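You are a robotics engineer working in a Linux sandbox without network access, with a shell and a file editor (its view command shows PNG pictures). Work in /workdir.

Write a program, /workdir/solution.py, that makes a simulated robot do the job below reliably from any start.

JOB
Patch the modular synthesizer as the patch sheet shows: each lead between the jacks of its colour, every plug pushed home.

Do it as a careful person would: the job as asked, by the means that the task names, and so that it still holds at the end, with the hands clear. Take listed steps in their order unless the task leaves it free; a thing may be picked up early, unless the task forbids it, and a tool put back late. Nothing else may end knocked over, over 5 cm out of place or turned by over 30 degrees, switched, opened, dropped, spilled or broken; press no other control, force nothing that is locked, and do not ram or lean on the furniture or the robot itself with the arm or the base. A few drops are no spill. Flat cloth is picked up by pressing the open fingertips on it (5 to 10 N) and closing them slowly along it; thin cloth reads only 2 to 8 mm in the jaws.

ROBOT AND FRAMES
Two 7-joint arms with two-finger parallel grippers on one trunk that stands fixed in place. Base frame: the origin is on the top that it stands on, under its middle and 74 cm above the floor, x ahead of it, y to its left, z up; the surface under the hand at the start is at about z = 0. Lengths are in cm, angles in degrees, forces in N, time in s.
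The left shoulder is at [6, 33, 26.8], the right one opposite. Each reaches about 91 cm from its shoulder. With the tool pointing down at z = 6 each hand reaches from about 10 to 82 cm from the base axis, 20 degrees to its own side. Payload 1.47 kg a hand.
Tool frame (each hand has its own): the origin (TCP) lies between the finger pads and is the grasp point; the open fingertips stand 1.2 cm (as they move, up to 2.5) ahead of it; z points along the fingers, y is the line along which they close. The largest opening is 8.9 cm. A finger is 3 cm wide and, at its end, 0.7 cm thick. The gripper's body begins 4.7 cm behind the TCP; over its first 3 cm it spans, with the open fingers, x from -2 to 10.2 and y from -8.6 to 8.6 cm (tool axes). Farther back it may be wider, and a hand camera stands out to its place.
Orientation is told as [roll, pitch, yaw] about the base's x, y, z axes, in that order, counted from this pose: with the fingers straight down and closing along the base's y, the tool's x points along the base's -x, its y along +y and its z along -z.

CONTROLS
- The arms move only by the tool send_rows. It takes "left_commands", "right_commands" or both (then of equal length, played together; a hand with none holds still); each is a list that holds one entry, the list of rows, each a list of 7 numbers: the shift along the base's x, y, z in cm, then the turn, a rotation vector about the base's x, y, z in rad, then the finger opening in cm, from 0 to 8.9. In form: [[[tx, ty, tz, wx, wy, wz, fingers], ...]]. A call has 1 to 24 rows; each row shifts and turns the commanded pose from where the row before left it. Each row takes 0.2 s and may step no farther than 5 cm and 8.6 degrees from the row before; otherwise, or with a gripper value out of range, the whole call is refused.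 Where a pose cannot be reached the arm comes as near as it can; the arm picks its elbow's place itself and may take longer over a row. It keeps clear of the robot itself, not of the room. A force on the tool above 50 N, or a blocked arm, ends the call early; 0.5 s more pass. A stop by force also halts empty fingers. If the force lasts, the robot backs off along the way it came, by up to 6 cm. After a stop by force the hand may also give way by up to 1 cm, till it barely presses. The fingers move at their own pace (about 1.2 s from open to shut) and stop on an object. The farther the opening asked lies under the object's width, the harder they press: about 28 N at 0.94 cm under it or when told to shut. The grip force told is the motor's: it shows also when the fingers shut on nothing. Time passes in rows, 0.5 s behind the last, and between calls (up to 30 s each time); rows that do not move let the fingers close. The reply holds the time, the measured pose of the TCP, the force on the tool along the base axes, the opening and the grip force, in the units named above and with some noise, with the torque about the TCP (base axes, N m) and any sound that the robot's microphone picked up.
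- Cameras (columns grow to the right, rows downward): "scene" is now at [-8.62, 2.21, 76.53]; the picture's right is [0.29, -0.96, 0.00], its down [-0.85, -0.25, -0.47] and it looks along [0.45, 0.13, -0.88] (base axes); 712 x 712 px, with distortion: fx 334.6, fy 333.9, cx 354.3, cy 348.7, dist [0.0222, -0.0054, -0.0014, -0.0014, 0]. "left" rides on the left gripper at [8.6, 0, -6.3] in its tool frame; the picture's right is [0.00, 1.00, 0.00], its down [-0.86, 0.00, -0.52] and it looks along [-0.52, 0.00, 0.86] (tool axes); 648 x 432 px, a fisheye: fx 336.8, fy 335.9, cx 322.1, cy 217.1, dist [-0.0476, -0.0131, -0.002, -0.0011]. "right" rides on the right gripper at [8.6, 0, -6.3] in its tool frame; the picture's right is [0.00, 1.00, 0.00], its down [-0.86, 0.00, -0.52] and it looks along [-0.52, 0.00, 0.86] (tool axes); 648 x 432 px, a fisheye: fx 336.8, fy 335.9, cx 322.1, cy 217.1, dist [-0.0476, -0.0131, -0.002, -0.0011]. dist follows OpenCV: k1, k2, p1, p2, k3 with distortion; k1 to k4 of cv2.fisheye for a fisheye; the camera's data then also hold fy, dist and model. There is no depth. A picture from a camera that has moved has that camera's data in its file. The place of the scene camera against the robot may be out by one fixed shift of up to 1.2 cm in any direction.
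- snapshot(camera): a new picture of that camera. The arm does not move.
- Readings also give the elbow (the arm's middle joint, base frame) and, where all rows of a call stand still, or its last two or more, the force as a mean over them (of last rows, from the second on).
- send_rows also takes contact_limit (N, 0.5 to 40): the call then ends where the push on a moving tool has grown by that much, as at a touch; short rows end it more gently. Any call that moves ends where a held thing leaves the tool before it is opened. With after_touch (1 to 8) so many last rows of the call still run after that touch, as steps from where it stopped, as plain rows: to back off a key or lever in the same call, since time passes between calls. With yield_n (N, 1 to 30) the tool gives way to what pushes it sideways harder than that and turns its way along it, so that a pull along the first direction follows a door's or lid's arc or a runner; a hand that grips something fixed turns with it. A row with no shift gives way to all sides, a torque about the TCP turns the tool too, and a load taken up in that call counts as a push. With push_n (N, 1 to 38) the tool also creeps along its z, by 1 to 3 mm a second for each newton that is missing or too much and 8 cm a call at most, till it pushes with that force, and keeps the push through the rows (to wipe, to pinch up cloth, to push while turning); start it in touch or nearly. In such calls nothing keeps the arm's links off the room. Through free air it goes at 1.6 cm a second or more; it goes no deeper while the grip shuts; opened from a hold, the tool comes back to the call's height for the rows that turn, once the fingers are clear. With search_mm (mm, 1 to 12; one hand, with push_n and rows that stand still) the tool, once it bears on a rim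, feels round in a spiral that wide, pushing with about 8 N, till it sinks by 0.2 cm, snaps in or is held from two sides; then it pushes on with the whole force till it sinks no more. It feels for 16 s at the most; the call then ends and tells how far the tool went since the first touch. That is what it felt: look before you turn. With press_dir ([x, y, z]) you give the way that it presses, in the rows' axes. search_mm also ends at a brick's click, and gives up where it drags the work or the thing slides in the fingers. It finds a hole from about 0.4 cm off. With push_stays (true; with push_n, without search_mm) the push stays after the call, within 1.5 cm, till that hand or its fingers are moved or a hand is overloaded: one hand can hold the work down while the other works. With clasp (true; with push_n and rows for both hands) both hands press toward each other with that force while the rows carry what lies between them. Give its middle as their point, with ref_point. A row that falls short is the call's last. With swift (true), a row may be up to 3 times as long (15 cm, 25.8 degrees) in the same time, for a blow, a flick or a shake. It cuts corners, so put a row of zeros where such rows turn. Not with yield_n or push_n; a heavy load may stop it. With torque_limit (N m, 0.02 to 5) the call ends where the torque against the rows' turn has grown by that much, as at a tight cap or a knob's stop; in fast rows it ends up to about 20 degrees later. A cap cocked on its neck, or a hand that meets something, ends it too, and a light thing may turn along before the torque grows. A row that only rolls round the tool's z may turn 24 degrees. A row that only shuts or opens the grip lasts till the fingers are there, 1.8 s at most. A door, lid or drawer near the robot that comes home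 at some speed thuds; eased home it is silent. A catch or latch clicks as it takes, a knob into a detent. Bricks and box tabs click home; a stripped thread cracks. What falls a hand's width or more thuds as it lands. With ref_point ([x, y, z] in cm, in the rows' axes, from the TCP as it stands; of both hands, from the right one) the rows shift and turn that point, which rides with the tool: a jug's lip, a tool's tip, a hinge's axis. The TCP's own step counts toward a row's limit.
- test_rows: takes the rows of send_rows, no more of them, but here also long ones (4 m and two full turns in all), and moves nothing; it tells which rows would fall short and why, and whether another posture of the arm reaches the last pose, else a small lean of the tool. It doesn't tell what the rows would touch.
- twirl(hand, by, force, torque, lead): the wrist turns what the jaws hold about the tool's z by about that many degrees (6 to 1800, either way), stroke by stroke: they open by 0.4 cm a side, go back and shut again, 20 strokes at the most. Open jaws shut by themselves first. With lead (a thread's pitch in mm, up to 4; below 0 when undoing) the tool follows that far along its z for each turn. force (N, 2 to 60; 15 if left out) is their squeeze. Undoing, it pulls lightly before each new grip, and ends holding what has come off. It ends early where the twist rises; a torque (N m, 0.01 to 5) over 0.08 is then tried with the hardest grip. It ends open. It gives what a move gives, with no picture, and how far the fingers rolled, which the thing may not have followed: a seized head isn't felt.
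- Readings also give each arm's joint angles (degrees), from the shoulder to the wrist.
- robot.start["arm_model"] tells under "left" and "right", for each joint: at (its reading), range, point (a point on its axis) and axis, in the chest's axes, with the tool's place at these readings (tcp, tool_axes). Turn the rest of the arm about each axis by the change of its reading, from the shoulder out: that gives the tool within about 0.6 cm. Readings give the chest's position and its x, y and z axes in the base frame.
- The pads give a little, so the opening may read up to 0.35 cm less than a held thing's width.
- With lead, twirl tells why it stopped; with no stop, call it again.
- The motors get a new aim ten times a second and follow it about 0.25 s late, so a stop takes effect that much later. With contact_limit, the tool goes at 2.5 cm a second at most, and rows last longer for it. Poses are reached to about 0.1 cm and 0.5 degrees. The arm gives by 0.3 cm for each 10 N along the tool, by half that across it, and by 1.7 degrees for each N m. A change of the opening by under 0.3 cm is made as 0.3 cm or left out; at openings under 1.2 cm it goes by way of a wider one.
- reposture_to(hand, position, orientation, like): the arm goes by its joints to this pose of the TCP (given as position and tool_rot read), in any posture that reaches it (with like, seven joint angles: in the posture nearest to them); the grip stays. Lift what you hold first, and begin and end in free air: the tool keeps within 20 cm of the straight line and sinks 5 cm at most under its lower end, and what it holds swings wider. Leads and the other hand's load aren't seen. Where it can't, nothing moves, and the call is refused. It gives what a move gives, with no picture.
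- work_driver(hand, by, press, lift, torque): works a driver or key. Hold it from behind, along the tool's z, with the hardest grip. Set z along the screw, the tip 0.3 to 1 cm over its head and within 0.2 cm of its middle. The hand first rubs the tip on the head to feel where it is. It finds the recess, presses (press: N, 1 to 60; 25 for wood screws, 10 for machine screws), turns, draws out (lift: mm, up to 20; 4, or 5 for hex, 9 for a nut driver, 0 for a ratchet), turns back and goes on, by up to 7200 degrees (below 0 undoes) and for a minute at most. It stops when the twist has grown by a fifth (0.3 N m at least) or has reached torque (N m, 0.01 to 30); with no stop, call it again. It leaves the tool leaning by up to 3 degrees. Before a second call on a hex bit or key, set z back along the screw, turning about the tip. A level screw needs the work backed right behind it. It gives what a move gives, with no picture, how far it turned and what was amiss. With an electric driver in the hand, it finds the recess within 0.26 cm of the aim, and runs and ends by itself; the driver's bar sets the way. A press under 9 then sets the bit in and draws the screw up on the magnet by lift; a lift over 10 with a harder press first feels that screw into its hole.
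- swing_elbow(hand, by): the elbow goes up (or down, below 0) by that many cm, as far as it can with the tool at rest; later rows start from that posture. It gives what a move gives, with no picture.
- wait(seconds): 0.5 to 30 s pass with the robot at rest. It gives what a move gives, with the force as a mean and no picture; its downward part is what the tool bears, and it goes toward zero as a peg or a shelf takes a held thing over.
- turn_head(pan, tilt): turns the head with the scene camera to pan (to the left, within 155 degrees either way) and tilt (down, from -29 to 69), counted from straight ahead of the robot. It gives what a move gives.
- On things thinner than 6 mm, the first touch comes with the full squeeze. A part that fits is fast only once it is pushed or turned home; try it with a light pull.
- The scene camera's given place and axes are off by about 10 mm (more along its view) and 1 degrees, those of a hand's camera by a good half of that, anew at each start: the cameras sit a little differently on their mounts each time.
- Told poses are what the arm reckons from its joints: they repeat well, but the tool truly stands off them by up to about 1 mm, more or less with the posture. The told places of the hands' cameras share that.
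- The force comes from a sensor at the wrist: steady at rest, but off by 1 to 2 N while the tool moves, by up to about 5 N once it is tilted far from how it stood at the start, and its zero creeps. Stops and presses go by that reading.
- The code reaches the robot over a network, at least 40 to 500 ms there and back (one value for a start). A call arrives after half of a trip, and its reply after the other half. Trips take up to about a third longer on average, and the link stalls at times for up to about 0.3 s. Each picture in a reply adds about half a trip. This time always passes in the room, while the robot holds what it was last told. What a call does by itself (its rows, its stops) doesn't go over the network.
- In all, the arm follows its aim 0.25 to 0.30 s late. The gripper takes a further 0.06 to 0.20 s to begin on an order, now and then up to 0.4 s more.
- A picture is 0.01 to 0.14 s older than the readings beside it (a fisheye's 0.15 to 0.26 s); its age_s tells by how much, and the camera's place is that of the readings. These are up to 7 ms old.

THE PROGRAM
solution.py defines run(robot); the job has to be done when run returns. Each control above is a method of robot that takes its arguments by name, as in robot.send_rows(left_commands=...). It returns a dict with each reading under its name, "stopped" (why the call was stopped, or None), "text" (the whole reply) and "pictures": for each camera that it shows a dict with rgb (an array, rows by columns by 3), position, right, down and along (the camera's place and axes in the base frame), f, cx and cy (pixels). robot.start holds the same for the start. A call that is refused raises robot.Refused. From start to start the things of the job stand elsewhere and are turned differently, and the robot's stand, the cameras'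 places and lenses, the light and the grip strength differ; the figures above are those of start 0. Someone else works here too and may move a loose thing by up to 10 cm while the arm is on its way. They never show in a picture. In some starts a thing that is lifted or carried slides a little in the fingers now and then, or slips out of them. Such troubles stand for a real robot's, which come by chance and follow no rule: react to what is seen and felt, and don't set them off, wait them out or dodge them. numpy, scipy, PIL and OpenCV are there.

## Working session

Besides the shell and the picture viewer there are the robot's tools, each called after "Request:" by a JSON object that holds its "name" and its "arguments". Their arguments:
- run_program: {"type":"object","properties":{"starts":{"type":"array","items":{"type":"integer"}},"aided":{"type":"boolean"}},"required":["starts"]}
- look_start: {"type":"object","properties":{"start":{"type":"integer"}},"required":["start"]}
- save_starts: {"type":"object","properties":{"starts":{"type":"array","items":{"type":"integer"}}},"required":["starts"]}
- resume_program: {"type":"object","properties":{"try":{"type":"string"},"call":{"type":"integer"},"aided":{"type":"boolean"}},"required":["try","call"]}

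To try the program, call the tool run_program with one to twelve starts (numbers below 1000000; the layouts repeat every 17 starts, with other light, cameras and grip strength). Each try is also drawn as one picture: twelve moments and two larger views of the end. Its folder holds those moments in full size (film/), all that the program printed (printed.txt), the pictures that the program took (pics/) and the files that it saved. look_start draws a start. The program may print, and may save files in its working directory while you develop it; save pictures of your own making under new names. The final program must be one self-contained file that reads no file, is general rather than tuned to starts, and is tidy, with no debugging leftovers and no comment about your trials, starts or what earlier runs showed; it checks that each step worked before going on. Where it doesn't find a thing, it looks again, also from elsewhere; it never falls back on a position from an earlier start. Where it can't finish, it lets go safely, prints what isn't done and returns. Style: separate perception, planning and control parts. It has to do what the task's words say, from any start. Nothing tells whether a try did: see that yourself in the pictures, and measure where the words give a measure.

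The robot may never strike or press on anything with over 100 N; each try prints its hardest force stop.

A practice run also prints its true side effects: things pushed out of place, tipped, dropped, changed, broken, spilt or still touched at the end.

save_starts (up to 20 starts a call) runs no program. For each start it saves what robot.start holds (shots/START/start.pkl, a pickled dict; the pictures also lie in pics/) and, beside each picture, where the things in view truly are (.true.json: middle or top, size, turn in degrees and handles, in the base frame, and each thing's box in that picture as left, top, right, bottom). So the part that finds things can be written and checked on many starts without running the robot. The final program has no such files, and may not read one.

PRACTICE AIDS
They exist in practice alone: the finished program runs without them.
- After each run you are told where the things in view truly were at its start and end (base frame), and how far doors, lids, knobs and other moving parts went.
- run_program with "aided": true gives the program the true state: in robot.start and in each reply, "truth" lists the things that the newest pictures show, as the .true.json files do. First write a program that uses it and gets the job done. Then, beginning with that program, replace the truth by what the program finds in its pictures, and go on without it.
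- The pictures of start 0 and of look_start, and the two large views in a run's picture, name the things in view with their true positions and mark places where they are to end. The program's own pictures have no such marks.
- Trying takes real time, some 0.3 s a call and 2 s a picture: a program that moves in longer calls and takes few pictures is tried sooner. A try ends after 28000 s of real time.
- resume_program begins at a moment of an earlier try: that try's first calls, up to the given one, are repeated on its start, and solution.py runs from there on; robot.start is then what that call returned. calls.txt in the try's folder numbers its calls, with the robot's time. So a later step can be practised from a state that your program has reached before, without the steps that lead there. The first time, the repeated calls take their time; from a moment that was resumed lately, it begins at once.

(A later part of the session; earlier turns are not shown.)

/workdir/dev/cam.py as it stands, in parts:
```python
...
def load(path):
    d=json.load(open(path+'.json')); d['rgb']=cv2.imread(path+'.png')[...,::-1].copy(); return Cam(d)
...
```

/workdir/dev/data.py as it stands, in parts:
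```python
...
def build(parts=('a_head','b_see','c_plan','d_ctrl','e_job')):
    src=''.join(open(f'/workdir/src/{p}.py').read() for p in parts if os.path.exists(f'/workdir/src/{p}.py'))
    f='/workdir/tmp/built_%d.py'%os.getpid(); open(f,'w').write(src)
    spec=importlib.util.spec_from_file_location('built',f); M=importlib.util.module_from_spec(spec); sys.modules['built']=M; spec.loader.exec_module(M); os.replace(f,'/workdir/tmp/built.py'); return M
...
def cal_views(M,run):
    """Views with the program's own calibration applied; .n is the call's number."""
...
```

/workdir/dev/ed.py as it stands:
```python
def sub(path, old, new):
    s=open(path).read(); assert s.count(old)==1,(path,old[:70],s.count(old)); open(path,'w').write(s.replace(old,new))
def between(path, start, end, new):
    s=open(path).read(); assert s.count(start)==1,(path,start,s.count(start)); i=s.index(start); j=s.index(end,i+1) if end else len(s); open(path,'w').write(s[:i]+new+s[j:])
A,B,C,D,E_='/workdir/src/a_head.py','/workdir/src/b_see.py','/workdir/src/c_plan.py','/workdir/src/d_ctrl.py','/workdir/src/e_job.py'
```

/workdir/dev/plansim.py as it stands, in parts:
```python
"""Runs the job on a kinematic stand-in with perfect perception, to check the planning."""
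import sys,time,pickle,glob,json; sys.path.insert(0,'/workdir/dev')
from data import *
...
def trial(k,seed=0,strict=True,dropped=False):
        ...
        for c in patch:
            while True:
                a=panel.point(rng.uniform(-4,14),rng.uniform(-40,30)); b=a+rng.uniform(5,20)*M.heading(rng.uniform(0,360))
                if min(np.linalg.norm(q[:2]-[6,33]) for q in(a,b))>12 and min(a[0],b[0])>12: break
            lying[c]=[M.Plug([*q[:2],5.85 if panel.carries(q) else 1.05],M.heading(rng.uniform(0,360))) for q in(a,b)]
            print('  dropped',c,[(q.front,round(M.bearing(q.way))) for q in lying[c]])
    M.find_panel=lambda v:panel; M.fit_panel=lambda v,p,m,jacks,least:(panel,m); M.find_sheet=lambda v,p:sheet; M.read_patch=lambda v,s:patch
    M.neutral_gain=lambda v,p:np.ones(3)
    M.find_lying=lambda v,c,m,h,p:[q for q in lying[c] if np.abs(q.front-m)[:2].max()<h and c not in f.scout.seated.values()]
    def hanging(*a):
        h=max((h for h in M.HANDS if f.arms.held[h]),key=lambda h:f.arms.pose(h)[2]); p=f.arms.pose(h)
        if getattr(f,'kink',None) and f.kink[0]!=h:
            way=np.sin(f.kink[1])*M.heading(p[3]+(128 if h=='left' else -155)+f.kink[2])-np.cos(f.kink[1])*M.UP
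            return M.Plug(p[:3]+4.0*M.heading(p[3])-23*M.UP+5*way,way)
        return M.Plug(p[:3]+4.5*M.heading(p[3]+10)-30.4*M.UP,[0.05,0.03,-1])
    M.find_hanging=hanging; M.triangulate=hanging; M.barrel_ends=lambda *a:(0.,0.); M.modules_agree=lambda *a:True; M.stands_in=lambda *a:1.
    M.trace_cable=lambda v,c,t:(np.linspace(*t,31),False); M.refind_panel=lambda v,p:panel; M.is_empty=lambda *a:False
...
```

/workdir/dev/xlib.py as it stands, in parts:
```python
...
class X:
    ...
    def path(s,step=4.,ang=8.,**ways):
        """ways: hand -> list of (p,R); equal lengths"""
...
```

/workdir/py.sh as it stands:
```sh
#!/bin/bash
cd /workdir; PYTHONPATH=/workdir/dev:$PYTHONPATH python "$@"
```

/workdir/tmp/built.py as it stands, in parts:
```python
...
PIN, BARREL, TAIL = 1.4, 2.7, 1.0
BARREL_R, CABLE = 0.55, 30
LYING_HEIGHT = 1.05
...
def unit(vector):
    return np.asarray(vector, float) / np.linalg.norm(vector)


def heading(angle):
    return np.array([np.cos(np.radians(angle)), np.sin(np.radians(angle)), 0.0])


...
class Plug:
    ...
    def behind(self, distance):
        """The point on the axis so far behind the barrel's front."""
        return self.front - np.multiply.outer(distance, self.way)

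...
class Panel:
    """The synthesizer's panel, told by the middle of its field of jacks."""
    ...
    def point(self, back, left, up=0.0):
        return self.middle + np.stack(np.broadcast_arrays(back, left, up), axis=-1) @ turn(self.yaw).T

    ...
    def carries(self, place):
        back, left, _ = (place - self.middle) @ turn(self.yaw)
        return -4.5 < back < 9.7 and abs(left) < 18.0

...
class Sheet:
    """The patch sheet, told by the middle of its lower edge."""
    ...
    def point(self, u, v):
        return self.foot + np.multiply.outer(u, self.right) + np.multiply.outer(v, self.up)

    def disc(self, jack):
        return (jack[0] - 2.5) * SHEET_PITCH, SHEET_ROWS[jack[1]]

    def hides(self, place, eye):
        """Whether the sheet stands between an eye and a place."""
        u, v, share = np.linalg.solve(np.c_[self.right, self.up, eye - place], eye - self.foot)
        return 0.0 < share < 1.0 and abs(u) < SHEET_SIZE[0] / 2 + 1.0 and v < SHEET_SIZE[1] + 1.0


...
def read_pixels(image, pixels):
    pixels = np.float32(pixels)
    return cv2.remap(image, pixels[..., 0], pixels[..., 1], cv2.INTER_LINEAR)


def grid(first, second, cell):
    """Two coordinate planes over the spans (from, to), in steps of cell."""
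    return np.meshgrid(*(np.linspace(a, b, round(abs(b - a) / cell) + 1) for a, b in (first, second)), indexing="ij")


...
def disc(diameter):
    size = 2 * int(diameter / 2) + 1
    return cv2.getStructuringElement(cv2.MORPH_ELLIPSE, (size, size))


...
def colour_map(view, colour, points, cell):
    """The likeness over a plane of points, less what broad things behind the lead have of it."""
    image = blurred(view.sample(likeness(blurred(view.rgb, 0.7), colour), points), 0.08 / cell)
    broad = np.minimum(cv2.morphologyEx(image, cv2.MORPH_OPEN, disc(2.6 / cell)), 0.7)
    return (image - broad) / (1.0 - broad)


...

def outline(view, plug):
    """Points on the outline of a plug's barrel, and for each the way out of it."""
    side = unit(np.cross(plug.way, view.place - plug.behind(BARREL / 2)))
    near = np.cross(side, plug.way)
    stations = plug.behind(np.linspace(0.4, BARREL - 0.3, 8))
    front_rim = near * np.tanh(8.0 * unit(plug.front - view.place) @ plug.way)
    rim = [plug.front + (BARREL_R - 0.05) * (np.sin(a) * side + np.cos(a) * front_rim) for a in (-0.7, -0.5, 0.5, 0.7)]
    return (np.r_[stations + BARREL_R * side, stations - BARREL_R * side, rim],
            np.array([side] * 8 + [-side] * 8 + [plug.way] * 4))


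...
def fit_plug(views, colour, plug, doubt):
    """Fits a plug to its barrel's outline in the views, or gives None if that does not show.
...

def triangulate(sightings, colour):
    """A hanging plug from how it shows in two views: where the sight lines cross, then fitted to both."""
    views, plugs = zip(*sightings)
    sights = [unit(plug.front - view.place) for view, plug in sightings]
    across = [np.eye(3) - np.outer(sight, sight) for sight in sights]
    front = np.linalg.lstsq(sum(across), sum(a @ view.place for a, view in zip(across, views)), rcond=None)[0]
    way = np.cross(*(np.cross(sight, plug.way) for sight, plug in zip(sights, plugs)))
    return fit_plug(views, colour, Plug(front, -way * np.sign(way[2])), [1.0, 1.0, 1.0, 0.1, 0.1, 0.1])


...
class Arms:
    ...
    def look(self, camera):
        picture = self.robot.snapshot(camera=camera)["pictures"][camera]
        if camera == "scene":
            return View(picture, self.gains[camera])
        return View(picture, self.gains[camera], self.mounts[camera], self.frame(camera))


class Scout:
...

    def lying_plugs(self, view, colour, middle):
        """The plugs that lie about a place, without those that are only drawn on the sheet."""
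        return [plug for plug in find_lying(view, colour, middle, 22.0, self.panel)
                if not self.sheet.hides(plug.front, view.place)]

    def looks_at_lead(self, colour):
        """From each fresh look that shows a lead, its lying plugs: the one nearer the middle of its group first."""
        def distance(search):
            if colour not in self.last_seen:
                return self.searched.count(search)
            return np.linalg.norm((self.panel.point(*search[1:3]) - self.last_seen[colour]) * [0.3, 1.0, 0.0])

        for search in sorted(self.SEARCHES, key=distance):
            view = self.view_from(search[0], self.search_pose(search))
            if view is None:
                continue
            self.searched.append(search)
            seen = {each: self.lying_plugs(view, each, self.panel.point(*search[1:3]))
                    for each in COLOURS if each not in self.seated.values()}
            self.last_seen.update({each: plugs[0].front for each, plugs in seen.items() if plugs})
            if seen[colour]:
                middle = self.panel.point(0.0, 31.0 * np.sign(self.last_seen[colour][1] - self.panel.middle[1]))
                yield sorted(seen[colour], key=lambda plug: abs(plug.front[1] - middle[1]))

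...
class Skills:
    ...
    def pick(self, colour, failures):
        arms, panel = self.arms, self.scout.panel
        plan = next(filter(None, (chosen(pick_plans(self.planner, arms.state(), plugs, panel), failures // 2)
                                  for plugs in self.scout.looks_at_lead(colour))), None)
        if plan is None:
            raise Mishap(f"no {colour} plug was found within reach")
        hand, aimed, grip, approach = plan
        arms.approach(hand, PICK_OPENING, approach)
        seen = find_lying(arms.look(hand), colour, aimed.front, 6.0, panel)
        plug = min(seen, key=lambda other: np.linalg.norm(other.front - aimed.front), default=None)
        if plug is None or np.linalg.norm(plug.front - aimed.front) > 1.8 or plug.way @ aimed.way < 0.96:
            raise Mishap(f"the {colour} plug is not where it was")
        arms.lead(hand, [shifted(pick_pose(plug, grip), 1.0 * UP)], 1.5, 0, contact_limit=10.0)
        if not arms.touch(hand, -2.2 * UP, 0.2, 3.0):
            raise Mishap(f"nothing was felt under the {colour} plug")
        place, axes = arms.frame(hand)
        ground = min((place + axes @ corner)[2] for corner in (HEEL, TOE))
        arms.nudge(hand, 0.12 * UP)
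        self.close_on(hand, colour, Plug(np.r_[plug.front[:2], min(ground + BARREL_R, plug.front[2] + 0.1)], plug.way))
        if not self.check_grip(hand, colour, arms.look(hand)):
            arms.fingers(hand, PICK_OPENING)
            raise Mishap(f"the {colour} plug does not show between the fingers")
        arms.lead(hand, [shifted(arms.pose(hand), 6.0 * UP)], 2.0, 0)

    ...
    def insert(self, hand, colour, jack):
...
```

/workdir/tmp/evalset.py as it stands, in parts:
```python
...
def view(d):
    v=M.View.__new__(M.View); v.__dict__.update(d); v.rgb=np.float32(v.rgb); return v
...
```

View /workdir/tmp/m.png

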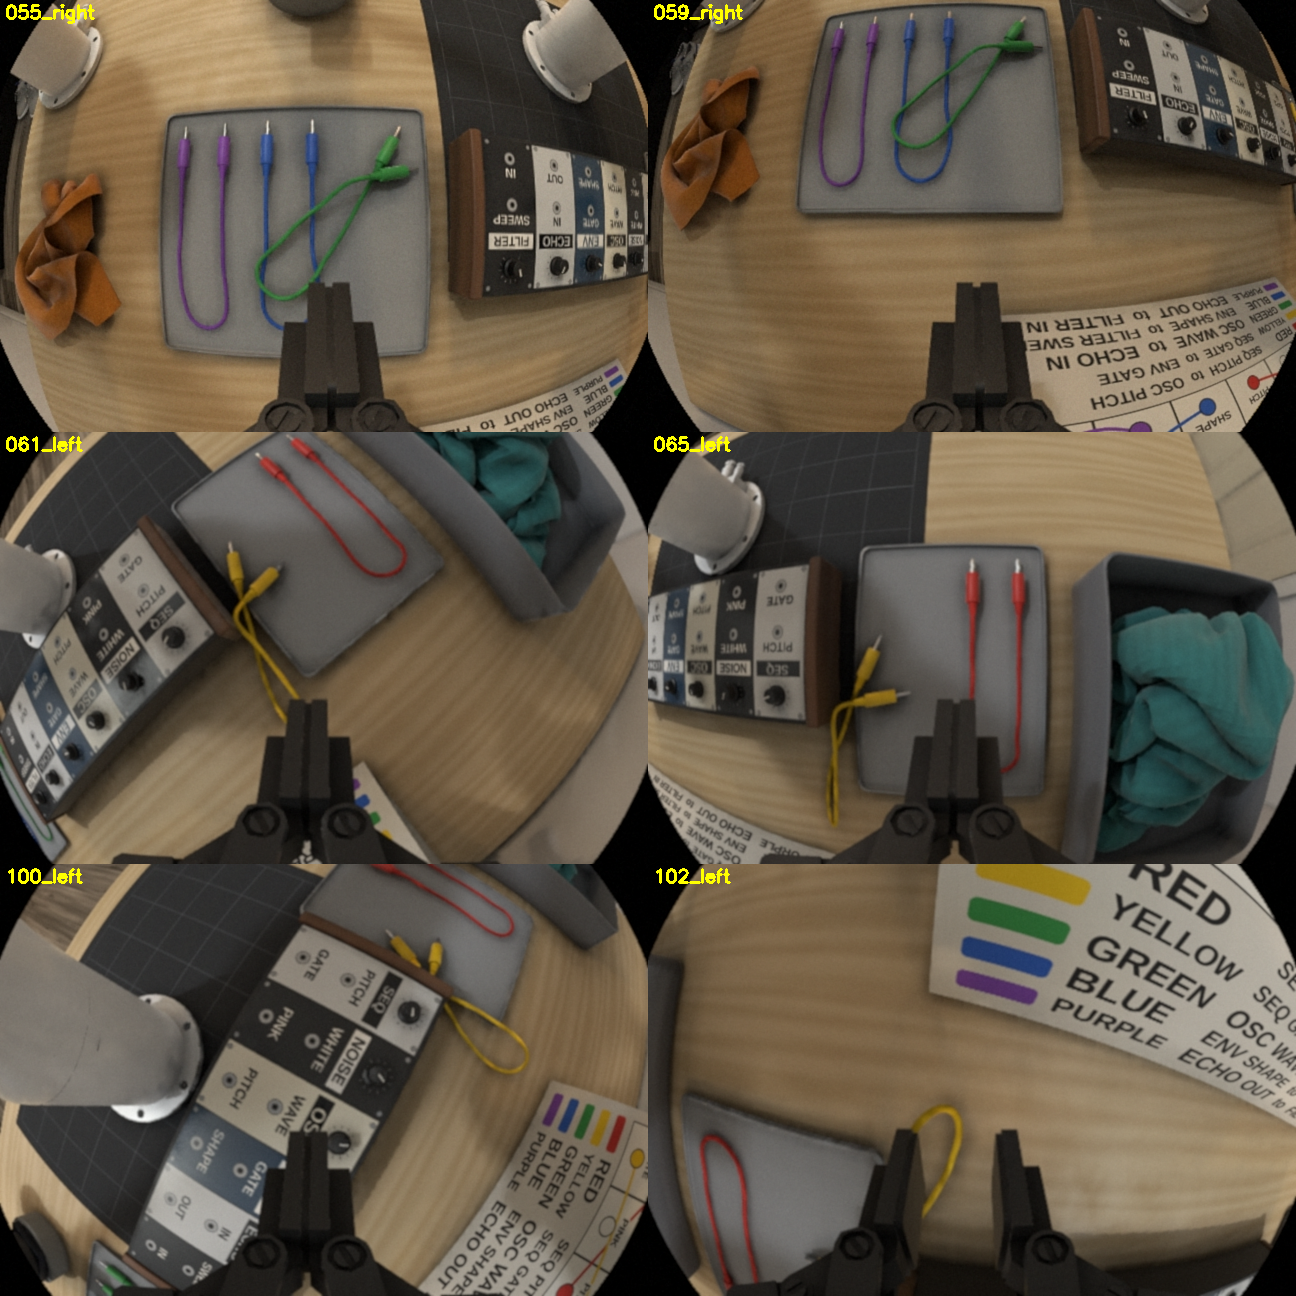

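```bash
cd /workdir; cat > tmp/spot_new.py <<'EOF'
def spot_plugs(view, colour, middle, first, second, half, angles):
    """Plugs of a colour in a square of the plane through middle, the clearest first.

    A plug shows as a bar with nothing beside it or before it. It points at one of the angles from the first direction."""
    cell = 0.1
    a, b = grid((-half, half), (-half, half), cell)
    image = colour_map(view, colour, middle + a[..., None] * first + b[..., None] * second, cell)
    thick = cv2.erode(image, disc(0.7 / cell))[::2, ::2]
    best = np.argsort(-thick.ravel())[:1500]
    centres = 2.0 * np.column_stack(np.unravel_index(best, thick.shape))
    ways = np.array([heading(angle)[:2] for angle in angles])

    def shown(behind, aside):
        """The mean of the image over some points of a plug, for each centre and way."""
        offsets = [(BARREL / 2 - s) * ways + t * ways[:, ::-1] * [1.0, -1.0] for s, t in itertools.product(behind, aside)]
        return np.mean([read_pixels(image, (centres[:, None] + offset / cell)[..., ::-1]) for offset in offsets], axis=0)

    barrel = np.min([shown(part, [side]) for part in ((0.3, 0.7, 1.1), (1.6, 2.0, 2.4)) for side in (-0.3, 0.3)], axis=0)
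    beside = shown((0.3, 0.8, 1.3, 1.8), (-1.0, 1.0)) + shown((-0.4, -0.7), (-0.3, 0.0, 0.3))
    scores = barrel - beside + 0.5 * np.minimum(shown((3.1, 3.4, 3.7), [0.0]), barrel)
    found = []
    while len(found) < 4 and scores.max() > LEAST:
        centre, way = np.unravel_index(scores.argmax(), scores.shape)
        front = centres[centre] * cell - half + ways[way] * BARREL / 2
        found.append(Plug(middle + front @ [first, second], ways[way] @ [first, second])); found[-1].score=scores.max()
        scores[np.linalg.norm(centres - centres[centre], axis=1) < 1.3 / cell] = 0.0
    return found


def find_lying(view, colour, middle, half, panel):
    """The plugs of a colour that lie near a place, on the table, in a tray or on the panel."""
    found = []
    for on_panel, height in ((False, LYING_HEIGHT), (True, panel.middle[2] + BARREL_R)):
        for rough in spot_plugs(view, colour, np.r_[middle[:2], height], heading(0.0), heading(90.0), half,
                                np.arange(0.0, 360.0, 7.5)):
            plug = fit_plug([view], colour, rough, [1.0, 1.0, 0.01, 0.2, 0.2, 0.001])
            if plug and panel.carries(plug.behind(BARREL / 2)) == on_panel:
                found.append(plug); plug.score=rough.score
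    return found


def find_hanging(view, colour, expected):
    """The plug of a colour that hangs about as expected, or somewhat farther, nearer or more tilted; or None."""
    sight = expected.behind(BARREL / 2) - view.place
    side = unit(np.cross(sight, expected.way))
    for tilt, share in itertools.product((0.0, 35.0, -35.0), (1.0, 1.25, 0.8)):
        downward = Rotation.from_rotvec(np.radians(tilt) * side).apply(expected.way)
        for rough in spot_plugs(view, colour, view.place + share * sight, downward, side, 10.0, np.arange(-67.5, 68.0, 7.5)):
            plug = fit_plug([view], colour, rough, [2.0, 2.0, 2.0, 0.15, 0.15, 0.15])
            if plug and np.linalg.norm(plug.front - expected.front) < 12.0:
                plug.score=rough.score
                return plug
    return None
LEAST=0.2
EOF
cat > tmp/spot_test.py <<'EOF'
import sys,time
from data import *
np.set_printoptions(precision=1,suppress=True,linewidth=220)
M=build(); exec(open('/workdir/tmp/spot_new.py').read(),M.__dict__)
out=[]
for run in sys.argv[2:]:
    V,notes,log=cal_views(M,run); t=time.time()
    sheet=M.Sheet(*[n for n in notes if n['name']=='find_sheet' and n.get('out')][-1]['out'][1:])
    for n in notes:
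        if n['name']=='find_lying' and 'lying' in sys.argv[1]:
            _,c,mid,half,p=n['args']; v=V[n['n0']]; new=[q for q in M.find_lying(v,c,mid,half,M.Panel(*p[1:])) if not sheet.hides(q.front,v.place)]
            out.append((run,n['n0'],v.file,c,half,[q[1:] for q in n['out'] if not sheet.hides(q[1],v.place)],[(q.front,q.way,q.score) for q in new]))
        if n['name']=='find_hanging' and 'hanging' in sys.argv[1]:
            _,c,e=n['args']; v=V[n['n0']]; q=M.find_hanging(v,c,M.Plug(*e[1:]))
            out.append((run,n['n0'],v.file,c,0,[n['out'][1:]] if n['out'] else [],[(q.front,q.way,q.score)] if q else []))
pickle.dump(out,open('/workdir/tmp/spot_%s.pkl'%sys.argv[1],'wb'))
EOF
cat > tmp/spot_rep.py <<'EOF'
import sys,pickle,numpy as np
np.set_printoptions(precision=1,suppress=True,linewidth=220)
out=sum((pickle.load(open('/workdir/tmp/spot_%s.pkl'%a,'rb')) for a in sys.argv[1:]),[]); S=[];D=[]
b=lambda w:round(np.degrees(np.arctan2(w[1],w[0])))
for run,n,f,c,half,old,new in out:
    tol=0.6 if half else 2.5
    for o in old:
        m=[q for q in new if np.linalg.norm(q[0]-o[0])<tol and q[1]@o[1]>0.9]
        if m: S.append(m[0][2]); D.append((half,np.linalg.norm(m[0][0]-o[0]),np.degrees(np.arccos(min(1,m[0][1]@o[1])))))
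        else: print('LOST',f[5:],c,half,o[0],b(o[1]))
    for q in new:
        if not any(np.linalg.norm(q[0]-o[0])<tol and q[1]@o[1]>0.9 for o in old): print('NEW ',f[5:],c,half,q[0],b(q[1]),round(q[2],2))
np.set_printoptions(precision=2); print(len(S),'scores',np.percentile(S,[0,1,5,25,50,95])); D=np.array(D)
for h in np.unique(D[:,0]): print(h,np.percentile(D[D[:,0]==h,1],[50,90,99,100]),np.percentile(D[D[:,0]==h,2],[50,90,99,100]))
EOF
export OMP_NUM_THREADS=1; time (./py.sh tmp/spot_test.py lyingA runs/041_start1{50,55,54,53,48,49} & ./py.sh tmp/spot_test.py lyingB runs/041_start1{44,51,52,56,57,58} runs/040_start1{39,41} runs/039_start1{19,22}; wait); python tmp/spot_rep.py lyingA lyingB | sort | uniq | cut -c1-140 | head -120
```

```text
22.0 [0.   0.01 0.13 0.27] [0.03 0.22 3.66 6.33]
375 scores [0.22 0.51 0.82 1.05 1.17 1.37]
6.0 [0. 0. 0. 0.] [0.01 0.04 0.1  0.12]
LOST 041_start150/pics/068_right.png blue 22.0 [30.5 -3.9  1. ] -1
LOST 041_start150/pics/068_right.png blue 22.0 [32.   0.6  1. ] 11
LOST 041_start150/pics/096_right.png blue 22.0 [32.2 -4.3  1. ] -179
LOST 041_start150/pics/100_left.png red 22.0 [36.9 63.6  1. ] 18
LOST 041_start150/pics/122_right.png blue 22.0 [19.7  0.3  1. ] -174
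LOST 041_start150/pics/122_right.png blue 22.0 [30.4 -3.9  1. ] 0
LOST 041_start150/pics/122_right.png blue 22.0 [32.   0.6  1. ] 12
LOST 041_start150/pics/148_right.png blue 22.0 [32.   0.6  1. ] 13
LOST 041_start150/pics/151_left.png red 22.0 [36.8 63.6  1. ] 18
LOST 041_start155/pics/069_left.png red 22.0 [15.9 63.2  1. ] -167
LOST 041_start155/pics/100_left.png yellow 22.0 [38.2 49.4  1. ] 10
LOST 041_start155/pics/114_left.png yellow 22.0 [38.9 50.2  1. ] 25
LOST 041_start155/pics/128_left.png yellow 22.0 [11.9 59.8  1.1] 24
NEW  039_start119/pics/034_right.png blue 22.0 [ 22.2 -13.8   1. ] 2 0.53
NEW  039_start119/pics/034_right.png blue 22.0 [22.  -9.8  1. ] 2 0.46
NEW  039_start119/pics/034_right.png green 22.0 [21.9 -1.8  1. ] 2 0.34
NEW  039_start119/pics/034_right.png green 22.0 [21.9 -5.8  1.1] 1 0.28
NEW  039_start119/pics/034_right.png purple 22.0 [ 22.3 -17.9   1. ] 3 0.39
NEW  039_start119/pics/034_right.png purple 22.0 [ 22.4 -22.    1. ] -2 0.46
NEW  039_start119/pics/102_right.png blue 22.0 [ 22.1 -13.9   1. ] 0 0.4
NEW  039_start119/pics/102_right.png blue 22.0 [21.9 -9.7  1. ] 4 0.48
NEW  039_start119/pics/102_right.png green 22.0 [21.7 -5.8  1. ] 3 0.36
NEW  039_start119/pics/102_right.png green 22.0 [21.8 -1.8  1. ] 1 0.32
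NEW  039_start119/pics/105_right.png blue 6.0 [22.1 -9.7  1. ] 3 0.41
NEW  039_start119/pics/162_left.png red 22.0 [23.1 53.5  1. ] 2 0.4
NEW  039_start119/pics/162_left.png red 22.0 [23.1 57.4  1. ] -2 0.41
NEW  039_start119/pics/162_left.png yellow 22.0 [23.1 45.5  1. ] 0 0.44
NEW  039_start119/pics/223_left.png red 22.0 [23.1 53.5  1. ] 0 0.39
NEW  039_start119/pics/223_left.png red 22.0 [23.1 57.5  1. ] 0 0.4
NEW  039_start119/pics/225_left.png red 6.0 [23.2 53.6  1. ] 2 0.39
NEW  039_start119/pics/279_right.png green 22.0 [21.7 -1.8  1. ] 3 0.4
NEW  039_start119/pics/279_right.png green 22.0 [22.  -5.8  1. ] 3 0.38
NEW  039_start119/pics/282_right.png green 6.0 [22.  -5.7  1.1] 4 0.44
NEW  039_start122/pics/035_right.png blue 22.0 [28.1 -4.5  1. ] 1 0.39
NEW  039_start122/pics/035_right.png blue 22.0 [28.1 -8.4  1. ] 2 0.48
NEW  039_start122/pics/035_right.png green 22.0 [28.1 -0.4  1. ] 0 0.25
NEW  039_start122/pics/035_right.png green 22.0 [41.3  3.6  1. ] 108 0.24
NEW  039_start122/pics/035_right.png purple 22.0 [ 28.1 -12.6   1. ] 0 0.46
NEW  039_start122/pics/038_right.png purple 6.0 [ 28.2 -12.5   1.1] 1 0.45
NEW  039_start122/pics/104_right.png blue 22.0 [28.1 -4.5  1. ] 2 0.48
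NEW  039_start122/pics/104_right.png blue 22.0 [28.1 -8.5  1. ] 1 0.4
NEW  039_start122/pics/104_right.png green 22.0 [28.1 -0.4  1. ] 2 0.32
NEW  039_start122/pics/104_right.png green 22.0 [28.2  3.6  1. ] 2 0.29
NEW  039_start122/pics/167_left.png red 22.0 [30.3 62.6  1. ] 3 0.42
NEW  039_start122/pics/167_left.png red 22.0 [30.5 58.6  1. ] 3 0.43
NEW  039_start122/pics/167_left.png yellow 22.0 [30.7 54.6  1. ] 5 0.37
NEW  039_start122/pics/230_left.png red 22.0 [30.2 62.6  1. ] 3 0.47
NEW  039_start122/pics/232_left.png red 6.0 [30.6 58.6  1. ] 3 0.4
NEW  039_start122/pics/291_right.png green 22.0 [28.1 -0.4  1. ] 3 0.27
NEW  039_start122/pics/293_right.png green 6.0 [28.2 -0.3  1.1] 3 0.33
NEW  040_start139/pics/037_right.png blue 22.0 [28.2 -8.5  1. ] 0 0.35
NEW  040_start139/pics/037_right.png blue 22.0 [28.3 -4.5  1. ] 1 0.34
NEW  040_start139/pics/037_right.png green 22.0 [28.2 -0.4  1. ] 1 0.25
NEW  040_start139/pics/037_right.png purple 22.0 [ 28.2 -12.5   1. ] 1 0.49
NEW  040_start139/pics/037_right.png purple 22.0 [ 28.2 -16.6   1. ] 1 0.46
NEW  040_start139/pics/041_left.png red 22.0 [30.3 62.5  1. ] 2 0.41
NEW  040_start139/pics/041_left.png red 22.0 [44.2 62.6  1. ] -11 0.46
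NEW  040_start139/pics/044_left.png red 6.0 [30.5 58.6  1. ] 3 0.41
NEW  040_start139/pics/062_left.png red 22.0 [21.4 45.2  1. ] -176 0.69
NEW  040_start139/pics/062_left.png red 22.0 [23.1 44.6  1. ] -37 0.63
NEW  040_start139/pics/062_left.png yellow 22.0 [44.4 52.4  1. ] 32 0.42
NEW  040_start139/pics/066_left.png red 6.0 [24.5 59.   1. ] 180 0.67
NEW  040_start141/pics/034_right.png blue 22.0 [18.  -4.5  1. ] 1 0.36
NEW  040_start141/pics/034_right.png blue 22.0 [18.1 -8.5  1. ] 2 0.38
NEW  040_start141/pics/034_right.png green 22.0 [18.1  3.5  1. ] 2 0.43
NEW  040_start141/pics/034_right.png green 22.0 [18.1 -0.5  1. ] 2 0.33
NEW  040_start141/pics/034_right.png purple 22.0 [ 18.  -12.6   1. ] -2 0.31
NEW  040_start141/pics/034_right.png purple 22.0 [ 18.2 -16.5   1. ] 2 0.44
NEW  040_start141/pics/057_right.png blue 22.0 [18.  -4.5  1. ] 1 0.51
NEW  040_start141/pics/057_right.png blue 22.0 [18.2 -8.5  1. ] 2 0.5
NEW  040_start141/pics/057_right.png purple 22.0 [ 18.2 -16.5   1. ] 0 0.36
NEW  040_start141/pics/057_right.png purple 22.0 [ 32.4 -14.3   1. ] 41 0.29
NEW  040_start141/pics/061_right.png green 6.0 [27.4 -4.3  1.1] 111 0.28
NEW  041_start144/pics/035_right.png blue 22.0 [23.2 -4.4  1. ] 3 0.41
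NEW  041_start144/pics/035_right.png blue 22.0 [23.2 -8.5  1. ] -1 0.5
NEW  041_start144/pics/035_right.png green 22.0 [23.1  3.5  1. ] 1 0.28
NEW  041_start144/pics/035_right.png green 22.0 [23.2 -0.5  1. ] 1 0.26
NEW  041_start144/pics/039_left.png red 22.0 [23.1 62.4  1. ] -2 0.36
NEW  041_start144/pics/039_left.png red 22.0 [23.2 58.4  1. ] 1 0.36
NEW  041_start144/pics/039_left.png yellow 22.0 [23.  50.4  1. ] 1 0.54
NEW  041_start144/pics/039_left.png yellow 22.0 [23.1 54.4  1. ] 0 0.41
NEW  041_start144/pics/064_right.png blue 22.0 [20.9 -4.7  1. ] -170 0.53
NEW  041_start144/pics/064_right.png green 22.0 [23.1  3.5  1. ] 0 0.32
NEW  041_start144/pics/064_right.png purple 22.0 [ 19.4 -12.7   1. ] -177 0.47
NEW  041_start144/pics/064_right.png purple 22.0 [ 23.3 -12.2   1. ] 14 0.36
NEW  041_start144/pics/064_right.png yellow 22.0 [26.2  2.   1. ] 151 0.41
NEW  041_start144/pics/064_right.png yellow 22.0 [26.3  2.2  1. ] 52 0.4
NEW  041_start148/pics/034_right.png blue 22.0 [ 23.2 -10.3   1. ] -1 0.59
NEW  041_start148/pics/034_right.png green 22.0 [23.3 -6.3  1.1] -3 0.33
NEW  041_start148/pics/034_right.png green 22.0 [23.9 -2.4  1.1] -3 0.31
NEW  041_start148/pics/034_right.png purple 22.0 [ 22.1 -22.4   1. ] -5 0.45
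NEW  041_start148/pics/034_right.png purple 22.0 [ 22.5 -18.4   1. ] -5 0.49
NEW  041_start148/pics/038_left.png red 22.0 [23.  53.5  1. ] 0 0.41
NEW  041_start148/pics/038_left.png red 22.0 [37.2 56.9  1. ] -17 0.41
NEW  041_start148/pics/038_left.png yellow 22.0 [23.  45.5  1. ] 0 0.4
NEW  041_start148/pics/041_left.png red 6.0 [23.2 53.5  1. ] -1 0.36
NEW  041_start148/pics/063_right.png blue 22.0 [ 22.9 -14.3   1. ] -3 0.5
NEW  041_start148/pics/063_right.png blue 22.0 [ 23.2 -10.4   1. ] -5 0.4
NEW  041_start148/pics/063_right.png green 22.0 [23.6 -6.3  1.1] -4 0.38
NEW  041_start148/pics/063_right.png green 22.0 [23.9 -2.3  1.1] -4 0.31
NEW  041_start148/pics/063_right.png purple 22.0 [ 22.3 -22.5   1. ] -7 0.54
NEW  041_start148/pics/063_right.png red 22.0 [27.3 -6.9  1.1] 81 0.83
NEW  041_start148/pics/063_right.png red 22.0 [31.6  5.4  1. ] 32 0.45
NEW  041_start149/pics/035_right.png blue 22.0 [18.1 -4.5  1. ] 2 0.46
NEW  041_start149/pics/035_right.png blue 22.0 [18.1 -8.4  1. ] 2 0.53
NEW  041_start149/pics/035_right.png purple 22.0 [ 18.  -12.5   1. ] 1 0.31
NEW  041_start149/pics/035_right.png purple 22.0 [ 18.  -16.7   1. ] -2 0.39
NEW  041_start149/pics/039_left.png red 22.0 [18.1 58.6  1. ] 2 0.39
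NEW  041_start149/pics/039_left.png red 22.0 [18.2 62.5  1. ] -2 0.4
NEW  041_start149/pics/039_left.png yellow 22.0 [18.  50.4  1. ] -2 0.46
NEW  041_start149/pics/058_left.png red 22.0 [20.7 62.3  1. ] -31 0.37
NEW  041_start149/pics/058_left.png red 22.0 [32.  53.6  1. ] 40 0.37
NEW  041_start149/pics/058_left.png yellow 22.0 [18.  50.5  1. ] 1 0.51
NEW  041_start149/pics/061_left.png red 6.0 [18.4 56.6  1.1] -36 0.63
NEW  041_start149/pics/061_left.png red 6.0 [20.6 62.4  1. ] -31 1.04
NEW  041_start150/pics/037_right.png blue 22.0 [23.2 -3.5  1. ] 2 0.43
NEW  041_start150/pics/037_right.png blue 22.0 [23.3  0.4  1. ] -1 0.43
real	6m36.847s
user	9m21.674s
sys	0m14.244s
```

```bash
cd /workdir; python - <<'EOF'
s=open('/workdir/tmp/spot_new.py').read()
s=s.replace("""        scores[np.linalg.norm(centres - centres[centre], axis=1) < 1.3 / cell] = 0.0
""","""        axis = centres[centre] + np.outer(np.arange(-2.0, 1.1, 0.5), ways[way]) / cell
        scores[cdist(centres, axis).min(axis=1) < 0.8 / cell] = 0.0
""").replace("LEAST=0.2","LEAST=0.45").replace("[:1500]","[:1000]")
open('/workdir/tmp/spot_new.py','w').write(s)
EOF
export OMP_NUM_THREADS=1; time (timeout 560 ./py.sh tmp/spot_test.py lyingA runs/041_start1{50,55,54,53,48,49,44} runs/040_start1{39,41} & timeout 560 ./py.sh tmp/spot_test.py hangingB runs/041_start1{44,48,54,53,56} runs/040_start1{37,38,40,41,42} runs/039_start*; wait); python tmp/spot_rep.py lyingA | sort | uniq | cut -c1-140 | head -90; python tmp/spot_rep.py hangingB | cut -c1-140 | head -60
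```

```text
22.0 [0.   0.01 0.11 0.27] [0.03 0.25 2.91 6.33]
260 scores [0.5  0.72 0.81 0.99 1.13 1.37]
6.0 [0. 0. 0. 0.] [0.01 0.04 0.11 0.12]
LOST 041_start150/pics/068_right.png blue 22.0 [30.5 -3.9  1. ] -1
LOST 041_start150/pics/068_right.png blue 22.0 [32.   0.6  1. ] 11
LOST 041_start150/pics/073_left.png red 22.0 [36.9 63.6  1. ] 18
LOST 041_start150/pics/096_right.png blue 22.0 [32.2 -4.3  1. ] -179
LOST 041_start150/pics/100_left.png red 22.0 [36.9 63.6  1. ] 18
LOST 041_start150/pics/122_right.png blue 22.0 [19.7  0.3  1. ] -174
LOST 041_start150/pics/122_right.png blue 22.0 [30.4 -3.9  1. ] 0
LOST 041_start150/pics/122_right.png blue 22.0 [32.   0.6  1. ] 12
LOST 041_start150/pics/126_left.png red 22.0 [36.9 63.6  1. ] 18
LOST 041_start150/pics/148_right.png blue 22.0 [32.   0.6  1. ] 13
LOST 041_start150/pics/151_left.png red 22.0 [36.8 63.6  1. ] 18
LOST 041_start155/pics/069_left.png red 22.0 [15.9 63.2  1. ] -167
LOST 041_start155/pics/100_left.png yellow 22.0 [38.2 49.4  1. ] 10
LOST 041_start155/pics/114_left.png yellow 22.0 [38.9 50.2  1. ] 25
LOST 041_start155/pics/128_left.png yellow 22.0 [11.9 59.8  1.1] 24
NEW  040_start139/pics/041_left.png red 22.0 [44.2 62.6  1. ] -11 0.46
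NEW  040_start139/pics/062_left.png red 22.0 [21.4 45.2  1. ] -176 0.69
NEW  040_start139/pics/062_left.png red 22.0 [23.1 44.6  1. ] -37 0.63
NEW  041_start144/pics/064_right.png blue 22.0 [20.9 -4.7  1. ] -170 0.53
NEW  041_start144/pics/064_right.png purple 22.0 [ 19.4 -12.7   1. ] -177 0.47
NEW  041_start150/pics/055_right.png green 22.0 [19.7  7.8  1. ] 149 1.03
NEW  041_start150/pics/055_right.png green 22.0 [22.8  8.8  1.1] 97 0.97
NEW  041_start150/pics/059_right.png green 22.0 [19.8  7.8  1. ] 150 0.99
NEW  041_start150/pics/059_right.png green 22.0 [22.9  8.9  1.1] 88 1.0
NEW  041_start150/pics/064_right.png green 22.0 [20.2  8.2  1. ] 143 0.95
NEW  041_start150/pics/064_right.png green 22.0 [22.9  8.7  1.1] 89 0.93
NEW  041_start150/pics/068_right.png blue 22.0 [26.9  0.1  1. ] -3 0.7
NEW  041_start150/pics/073_left.png yellow 22.0 [37.3 58.2  1. ] -33 0.56
NEW  041_start150/pics/077_left.png red 22.0 [21.5 67.3  1. ] -171 0.55
NEW  041_start150/pics/077_left.png red 22.0 [37.1 67.   1. ] -11 0.54
NEW  041_start150/pics/084_right.png green 22.0 [19.8  7.8  1. ] 149 1.03
NEW  041_start150/pics/084_right.png green 22.0 [22.7  8.9  1. ] 98 1.08
NEW  041_start150/pics/088_right.png green 22.0 [19.8  7.7  1. ] 150 0.95
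NEW  041_start150/pics/088_right.png green 22.0 [23.   8.9  1.1] 85 0.99
NEW  041_start150/pics/093_right.png green 22.0 [20.1  8.1  1. ] 147 1.0
NEW  041_start150/pics/093_right.png green 22.0 [22.8  8.6  1.1] 89 0.93
NEW  041_start150/pics/096_right.png blue 22.0 [19.4  0.1  1. ] -168 1.01
NEW  041_start150/pics/096_right.png blue 22.0 [26.8  0.1  1. ] -2 0.69
NEW  041_start150/pics/100_left.png yellow 22.0 [37.3 58.2  1. ] -35 0.54
NEW  041_start150/pics/110_right.png green 22.0 [19.8  7.7  1. ] 150 0.99
NEW  041_start150/pics/110_right.png green 22.0 [22.8  8.8  1.1] 97 1.1
NEW  041_start150/pics/114_right.png green 22.0 [19.8  7.7  1. ] 149 0.99
NEW  041_start150/pics/114_right.png green 22.0 [22.9  8.9  1. ] 92 1.0
NEW  041_start150/pics/119_right.png green 22.0 [20.2  8.2  1. ] 144 0.96
NEW  041_start150/pics/119_right.png green 22.0 [22.8  8.6  1.1] 88 0.89
NEW  041_start150/pics/122_right.png blue 22.0 [26.8  0.1  1. ] -1 0.73
NEW  041_start150/pics/126_left.png yellow 22.0 [37.2 58.4  1. ] -32 0.56
NEW  041_start150/pics/129_left.png red 22.0 [21.6 67.3  1. ] -171 0.5
NEW  041_start150/pics/129_left.png red 22.0 [37.1 67.   1. ] -9 0.52
NEW  041_start150/pics/136_right.png green 22.0 [19.8  7.7  1. ] 149 1.04
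NEW  041_start150/pics/136_right.png green 22.0 [22.9  8.9  1.1] 95 1.1
NEW  041_start150/pics/140_right.png green 22.0 [19.8  7.8  1. ] 147 1.07
NEW  041_start150/pics/140_right.png green 22.0 [23.   8.9  1.1] 83 0.9
NEW  041_start150/pics/144_right.png green 22.0 [20.2  8.2  1. ] 145 0.93
NEW  041_start150/pics/151_left.png yellow 22.0 [37.3 58.6  1. ] -24 0.55
NEW  041_start154/pics/067_right.png red 22.0 [26.5 15.   1. ] 96 0.67
NEW  041_start155/pics/061_left.png red 22.0 [32.4 66.9  1. ] -14 0.5
NEW  041_start155/pics/061_left.png yellow 22.0 [21.3 55.1  1.1] 155 1.16
NEW  041_start155/pics/061_left.png yellow 22.0 [25.3 57.1  1.1] 95 1.31
NEW  041_start155/pics/061_left.png yellow 22.0 [25.8 52.4  1.1] 163 1.03
NEW  041_start155/pics/061_left.png yellow 22.0 [26.3 51.3  1. ] -71 0.8
NEW  041_start155/pics/065_left.png yellow 22.0 [21.2 55.   1.1] 155 1.21
NEW  041_start155/pics/065_left.png yellow 22.0 [25.3 56.8  1.1] 100 1.26
NEW  041_start155/pics/065_left.png yellow 22.0 [26.8 50.8  1. ] -70 0.74
NEW  041_start155/pics/065_left.png yellow 22.0 [38.6 49.7  1. ] -6 1.08
NEW  041_start155/pics/069_left.png yellow 22.0 [25.4 56.8  1. ] 107 1.17
NEW  041_start155/pics/069_left.png yellow 22.0 [28.1 51.9  1. ] 148 0.57
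NEW  041_start155/pics/069_left.png yellow 22.0 [39.7 51.5  1. ] -39 0.49
NEW  041_start155/pics/074_right.png blue 22.0 [22.8 28.3  5.8] 2 0.46
NEW  041_start155/pics/074_right.png blue 22.0 [24.6 32.3  5.8] -178 0.47
NEW  041_start155/pics/089_right.png blue 22.0 [29.5 -1.5  1. ] -49 0.45
NEW  041_start155/pics/092_left.png red 22.0 [32.3 67.   1. ] -12 0.47
NEW  041_start155/pics/092_left.png yellow 22.0 [21.3 55.1  1.1] 154 1.2
NEW  041_start155/pics/092_left.png yellow 22.0 [25.3 57.   1.1] 95 1.32
NEW  041_start155/pics/092_left.png yellow 22.0 [25.8 52.4  1.1] 163 1.02
NEW  041_start155/pics/096_left.png yellow 22.0 [21.3 54.9  1.1] 156 1.18
NEW  041_start155/pics/096_left.png yellow 22.0 [24.9 54.   1.1] 135 0.79
NEW  041_start155/pics/096_left.png yellow 22.0 [25.3 56.8  1.1] 101 1.23
NEW  041_start155/pics/096_left.png yellow 22.0 [38.7 49.6  1. ] -9 1.12
NEW  041_start155/pics/100_left.png red 22.0 [15.1 63.   1. ] -166 0.81
NEW  041_start155/pics/100_left.png yellow 22.0 [25.4 56.9  1. ] 107 1.15
NEW  041_start155/pics/100_left.png yellow 22.0 [39.7 51.6  1. ] -38 0.49
NEW  041_start155/pics/107_left.png red 22.0 [32.4 67.   1. ] -12 0.46
NEW  041_start155/pics/107_left.png yellow 22.0 [21.4 55.1  1.1] 154 1.21
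NEW  041_start155/pics/107_left.png yellow 22.0 [25.3 57.1  1.1] 95 1.3
NEW  041_start155/pics/111_left.png yellow 22.0 [21.2 55.   1.1] 155 1.24
NEW  041_start155/pics/111_left.png yellow 22.0 [25.3 56.8  1.1] 101 1.19
NEW  041_start156/pics/105_right.png blue 0 [25.8  1.3 16.2] 151 0.61
LOST 039_start119/pics/295_left.png green 0 [ 25.2 -19.7  13.5] 56
NEW  039_start119/pics/295_left.png green 0 [ 28.4 -10.7  14.8] -83 0.94
308 scores [0.52 0.67 0.85 1.1  1.19 1.34]
0.0 [0.01 0.04 0.28 0.73] [ 0.1   0.54  5.57 20.93]
real	4m19.833s
user	5m46.765s
sys	0m10.998s
```

```bash
cd /workdir; cat > tmp/edit_spot.py <<'EOF'
import sys; sys.path.insert(0,'/workdir/dev')
from ed import *
between(B,'def spot_plugs(','def outline(','''def spot_plugs(view, colour, middle, first, second, half, fan, least):
    """Plugs of a colour in a square of the plane through middle, as (score, plug), the clearest first.

    A plug shows as a bar with a tail, and nothing beside or before it. It points within `fan` of the first direction."""
    cell = 0.1
    a, b = grid((-half, half), (-half, half), cell)
    image = colour_map(view, colour, middle + a[..., None] * first + b[..., None] * second, cell)
    thick = cv2.erode(image, disc(0.7 / cell))[::2, ::2]
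    centres = 2.0 * cell * np.column_stack(np.unravel_index(np.argsort(-thick.ravel())[:1000], thick.shape))
    ways = np.array([heading(angle)[:2] for angle in np.arange(-fan, fan, 7.5)])

    def shown(behind, aside):
        """The mean of the image over some points of a plug, for each centre and way."""
        offsets = [(BARREL / 2 - s) * ways + t * ways[:, ::-1] * [1.0, -1.0] for s, t in itertools.product(behind, aside)]
        return np.mean([read_pixels(image, (centres[:, None] + offset)[..., ::-1] / cell) for offset in offsets], axis=0)

    barrel = np.min([shown(part, [side]) for part in ((0.3, 0.7, 1.1), (1.6, 2.0, 2.4)) for side in (-0.3, 0.3)], axis=0)
    around = shown((0.3, 0.8, 1.3, 1.8), (-1.0, 1.0)) + shown((-0.4, -0.7), (-0.3, 0.0, 0.3))
    scores, found = barrel - around + 0.5 * np.minimum(shown((3.1, 3.4, 3.7), [0.0]), barrel), []
    while len(found) < 4 and scores.max() > least:
        at, angle = np.unravel_index(scores.argmax(), scores.shape)
        front = centres[at] - half + ways[angle] * BARREL / 2
        found.append((scores.max(), Plug(middle + front @ [first, second], ways[angle] @ [first, second])))
        scores[cdist(centres, centres[at] + np.outer(np.arange(-2.0, 1.1, 0.5), ways[angle])).min(axis=1) < 0.8] = 0.0
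    return found


''')
between(B,'def find_lying(','def triangulate(','''def find_lying(view, colour, middle, half, panel, sheet):
    """The one or two plugs of a colour that lie near a place, on the table, in a tray or on the panel."""
    found = []
    for on_panel, height in ((False, LYING_HEIGHT), (True, panel.middle[2] + BARREL_R)):
        for score, rough in spot_plugs(view, colour, np.r_[middle[:2], height], *np.eye(3)[:2], half, 180.0, 0.6):
            plug = fit_plug([view], colour, rough, [1.0, 1.0, 0.01, 0.2, 0.2, 0.001])
            if plug and panel.carries(plug.behind(BARREL / 2)) == on_panel and not sheet.hides(plug.front, view.place):
                found.append((score, plug))
    found.sort(key=lambda item: -item[0])
    return [plug for score, plug in found[:2] if score > 0.7 * found[0][0]]


def find_hanging(view, colour, expected):
    """The plug of a colour that hangs about as expected, or somewhat farther, nearer or more tilted; or None."""
    sight = expected.behind(BARREL / 2) - view.place
    side = unit(np.cross(sight, expected.way))
    for tilt, share in itertools.product((0.0, 35.0, -35.0), (1.0, 1.25, 0.8)):
        downward = Rotation.from_rotvec(np.radians(tilt) * side).apply(expected.way)
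        for _, rough in spot_plugs(view, colour, view.place + share * sight, downward, side, 10.0, 67.5, 0.45):
            plug = fit_plug([view], colour, rough, [2.0, 2.0, 2.0, 0.15, 0.15, 0.15])
            if plug and np.linalg.norm(plug.front - expected.front) < 12.0:
                return plug
    return None


''')
between(E_,'    def lying_plugs(','    def looks_at_lead','')
sub(E_,"seen = {each: self.lying_plugs(view, each, self.panel.point(*search[1:3]))","seen = {each: find_lying(view, each, self.panel.point(*search[1:3]), 22.0, self.panel, self.sheet)")
sub(E_,"seen = find_lying(arms.look(hand), colour, aimed.front, 6.0, panel)","seen = find_lying(arms.look(hand), colour, aimed.front, 6.0, panel, self.scout.sheet)")
sub('/workdir/dev/plansim.py',"M.find_lying=lambda v,c,m,h,p:","M.find_lying=lambda v,c,m,h,p,s:")
EOF
python tmp/edit_spot.py
cat > tmp/spot_test2.py <<'EOF'
import sys,time
from data import *
np.set_printoptions(precision=2,suppress=True,linewidth=220)
M=build(); sp=M.spot_plugs; rec=[]
def spy(*a):
    r=sp(*a); rec.extend(r); return r
M.spot_plugs=spy
for run in sys.argv[1:]:
    V,notes,log=cal_views(M,run); t=time.time(); S=[]; cnt=0
    sheet=M.Sheet(*[n for n in notes if n['name']=='find_sheet' and n.get('out')][-1]['out'][1:])
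    for pk in notes:
        if pk['name']!='pick': continue
        for n in notes:
            if n['name']=='find_lying' and pk['n0']<n['n0']<=pk['n1'] and n['args'][1]==pk['args'][1]:
                _,c,mid,half,p=n['args'][:5]; v=V[n['n0']]; rec.clear(); new=M.find_lying(v,c,mid,half,M.Panel(*p[1:]),sheet); cnt+=1
                old=n['out']
                for q in new: S.append(max(s for s,r in rec if np.linalg.norm(r.front-q.front)<1.5))
                if len(old)!=len(new) or any(min(np.linalg.norm(q.front-o[1])+np.linalg.norm(q.way-o[2]) for q in new)>0.1 for o in old):
                    print('  DIFF',v.file,c,half,[o[1] for o in old],[q.front for q in new])
    print(run,cnt,'min',np.min(S).round(2),'median',np.median(S).round(2),'s/call',round((time.time()-t)/cnt,2),flush=True)
EOF
export OMP_NUM_THREADS=1; time (timeout 560 ./py.sh tmp/spot_test2.py runs/038_start* > tmp/o1.txt & timeout 560 ./py.sh tmp/spot_test2.py runs/039_start* > tmp/o2.txt; wait); cat tmp/o1.txt tmp/o2.txt | cut -c1-250
```

```text
runs/038_start103 10 min 0.94 median 1.14 s/call 0.79
runs/038_start104 10 min 0.83 median 1.09 s/call 0.72
runs/038_start106 10 min 1.12 median 1.2 s/call 0.73
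runs/038_start107 10 min 0.93 median 1.18 s/call 0.67
  DIFF runs/038_start108/pics/112_right.png blue 22.0 [array([14.49, -3.6 ,  1.05]), array([14.51,  0.45,  1.05]), array([0.01, 2.94, 1.05])] [array([14.52,  0.44,  1.05]), array([14.49, -3.6 ,  1.05])]
runs/038_start108 10 min 0.85 median 1.15 s/call 0.71
runs/038_start115 10 min 0.86 median 1.13 s/call 0.7
runs/038_start86 10 min 0.81 median 1.13 s/call 0.73
runs/038_start87 10 min 0.77 median 1.03 s/call 0.71
runs/038_start89 10 min 1.15 median 1.26 s/call 0.71
runs/038_start90 10 min 0.96 median 1.1 s/call 0.74
runs/038_start91 10 min 0.9 median 1.13 s/call 0.63
runs/038_start98 10 min 0.89 median 1.15 s/call 0.72
runs/039_start119 10 min 1.01 median 1.19 s/call 0.74
runs/039_start122 10 min 1.15 median 1.23 s/call 0.72
runs/039_start125 10 min 0.82 median 1.14 s/call 0.71
runs/039_start126 10 min 0.96 median 1.17 s/call 0.62
runs/039_start127 10 min 1.07 median 1.23 s/call 0.71
runs/039_start128 10 min 1.09 median 1.2 s/call 0.72
runs/039_start129 10 min 0.87 median 1.15 s/call 0.66
runs/039_start130 10 min 0.92 median 1.18 s/call 0.74
runs/039_start131 10 min 1.02 median 1.27 s/call 0.69
runs/039_start133 10 min 0.87 median 1.19 s/call 0.74
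runs/039_start134 10 min 0.96 median 1.17 s/call 0.71
runs/039_start135 10 min 1.06 median 1.17 s/call 0.69
real	1m49.466s
user	3m25.464s
sys	0m3.861s
```

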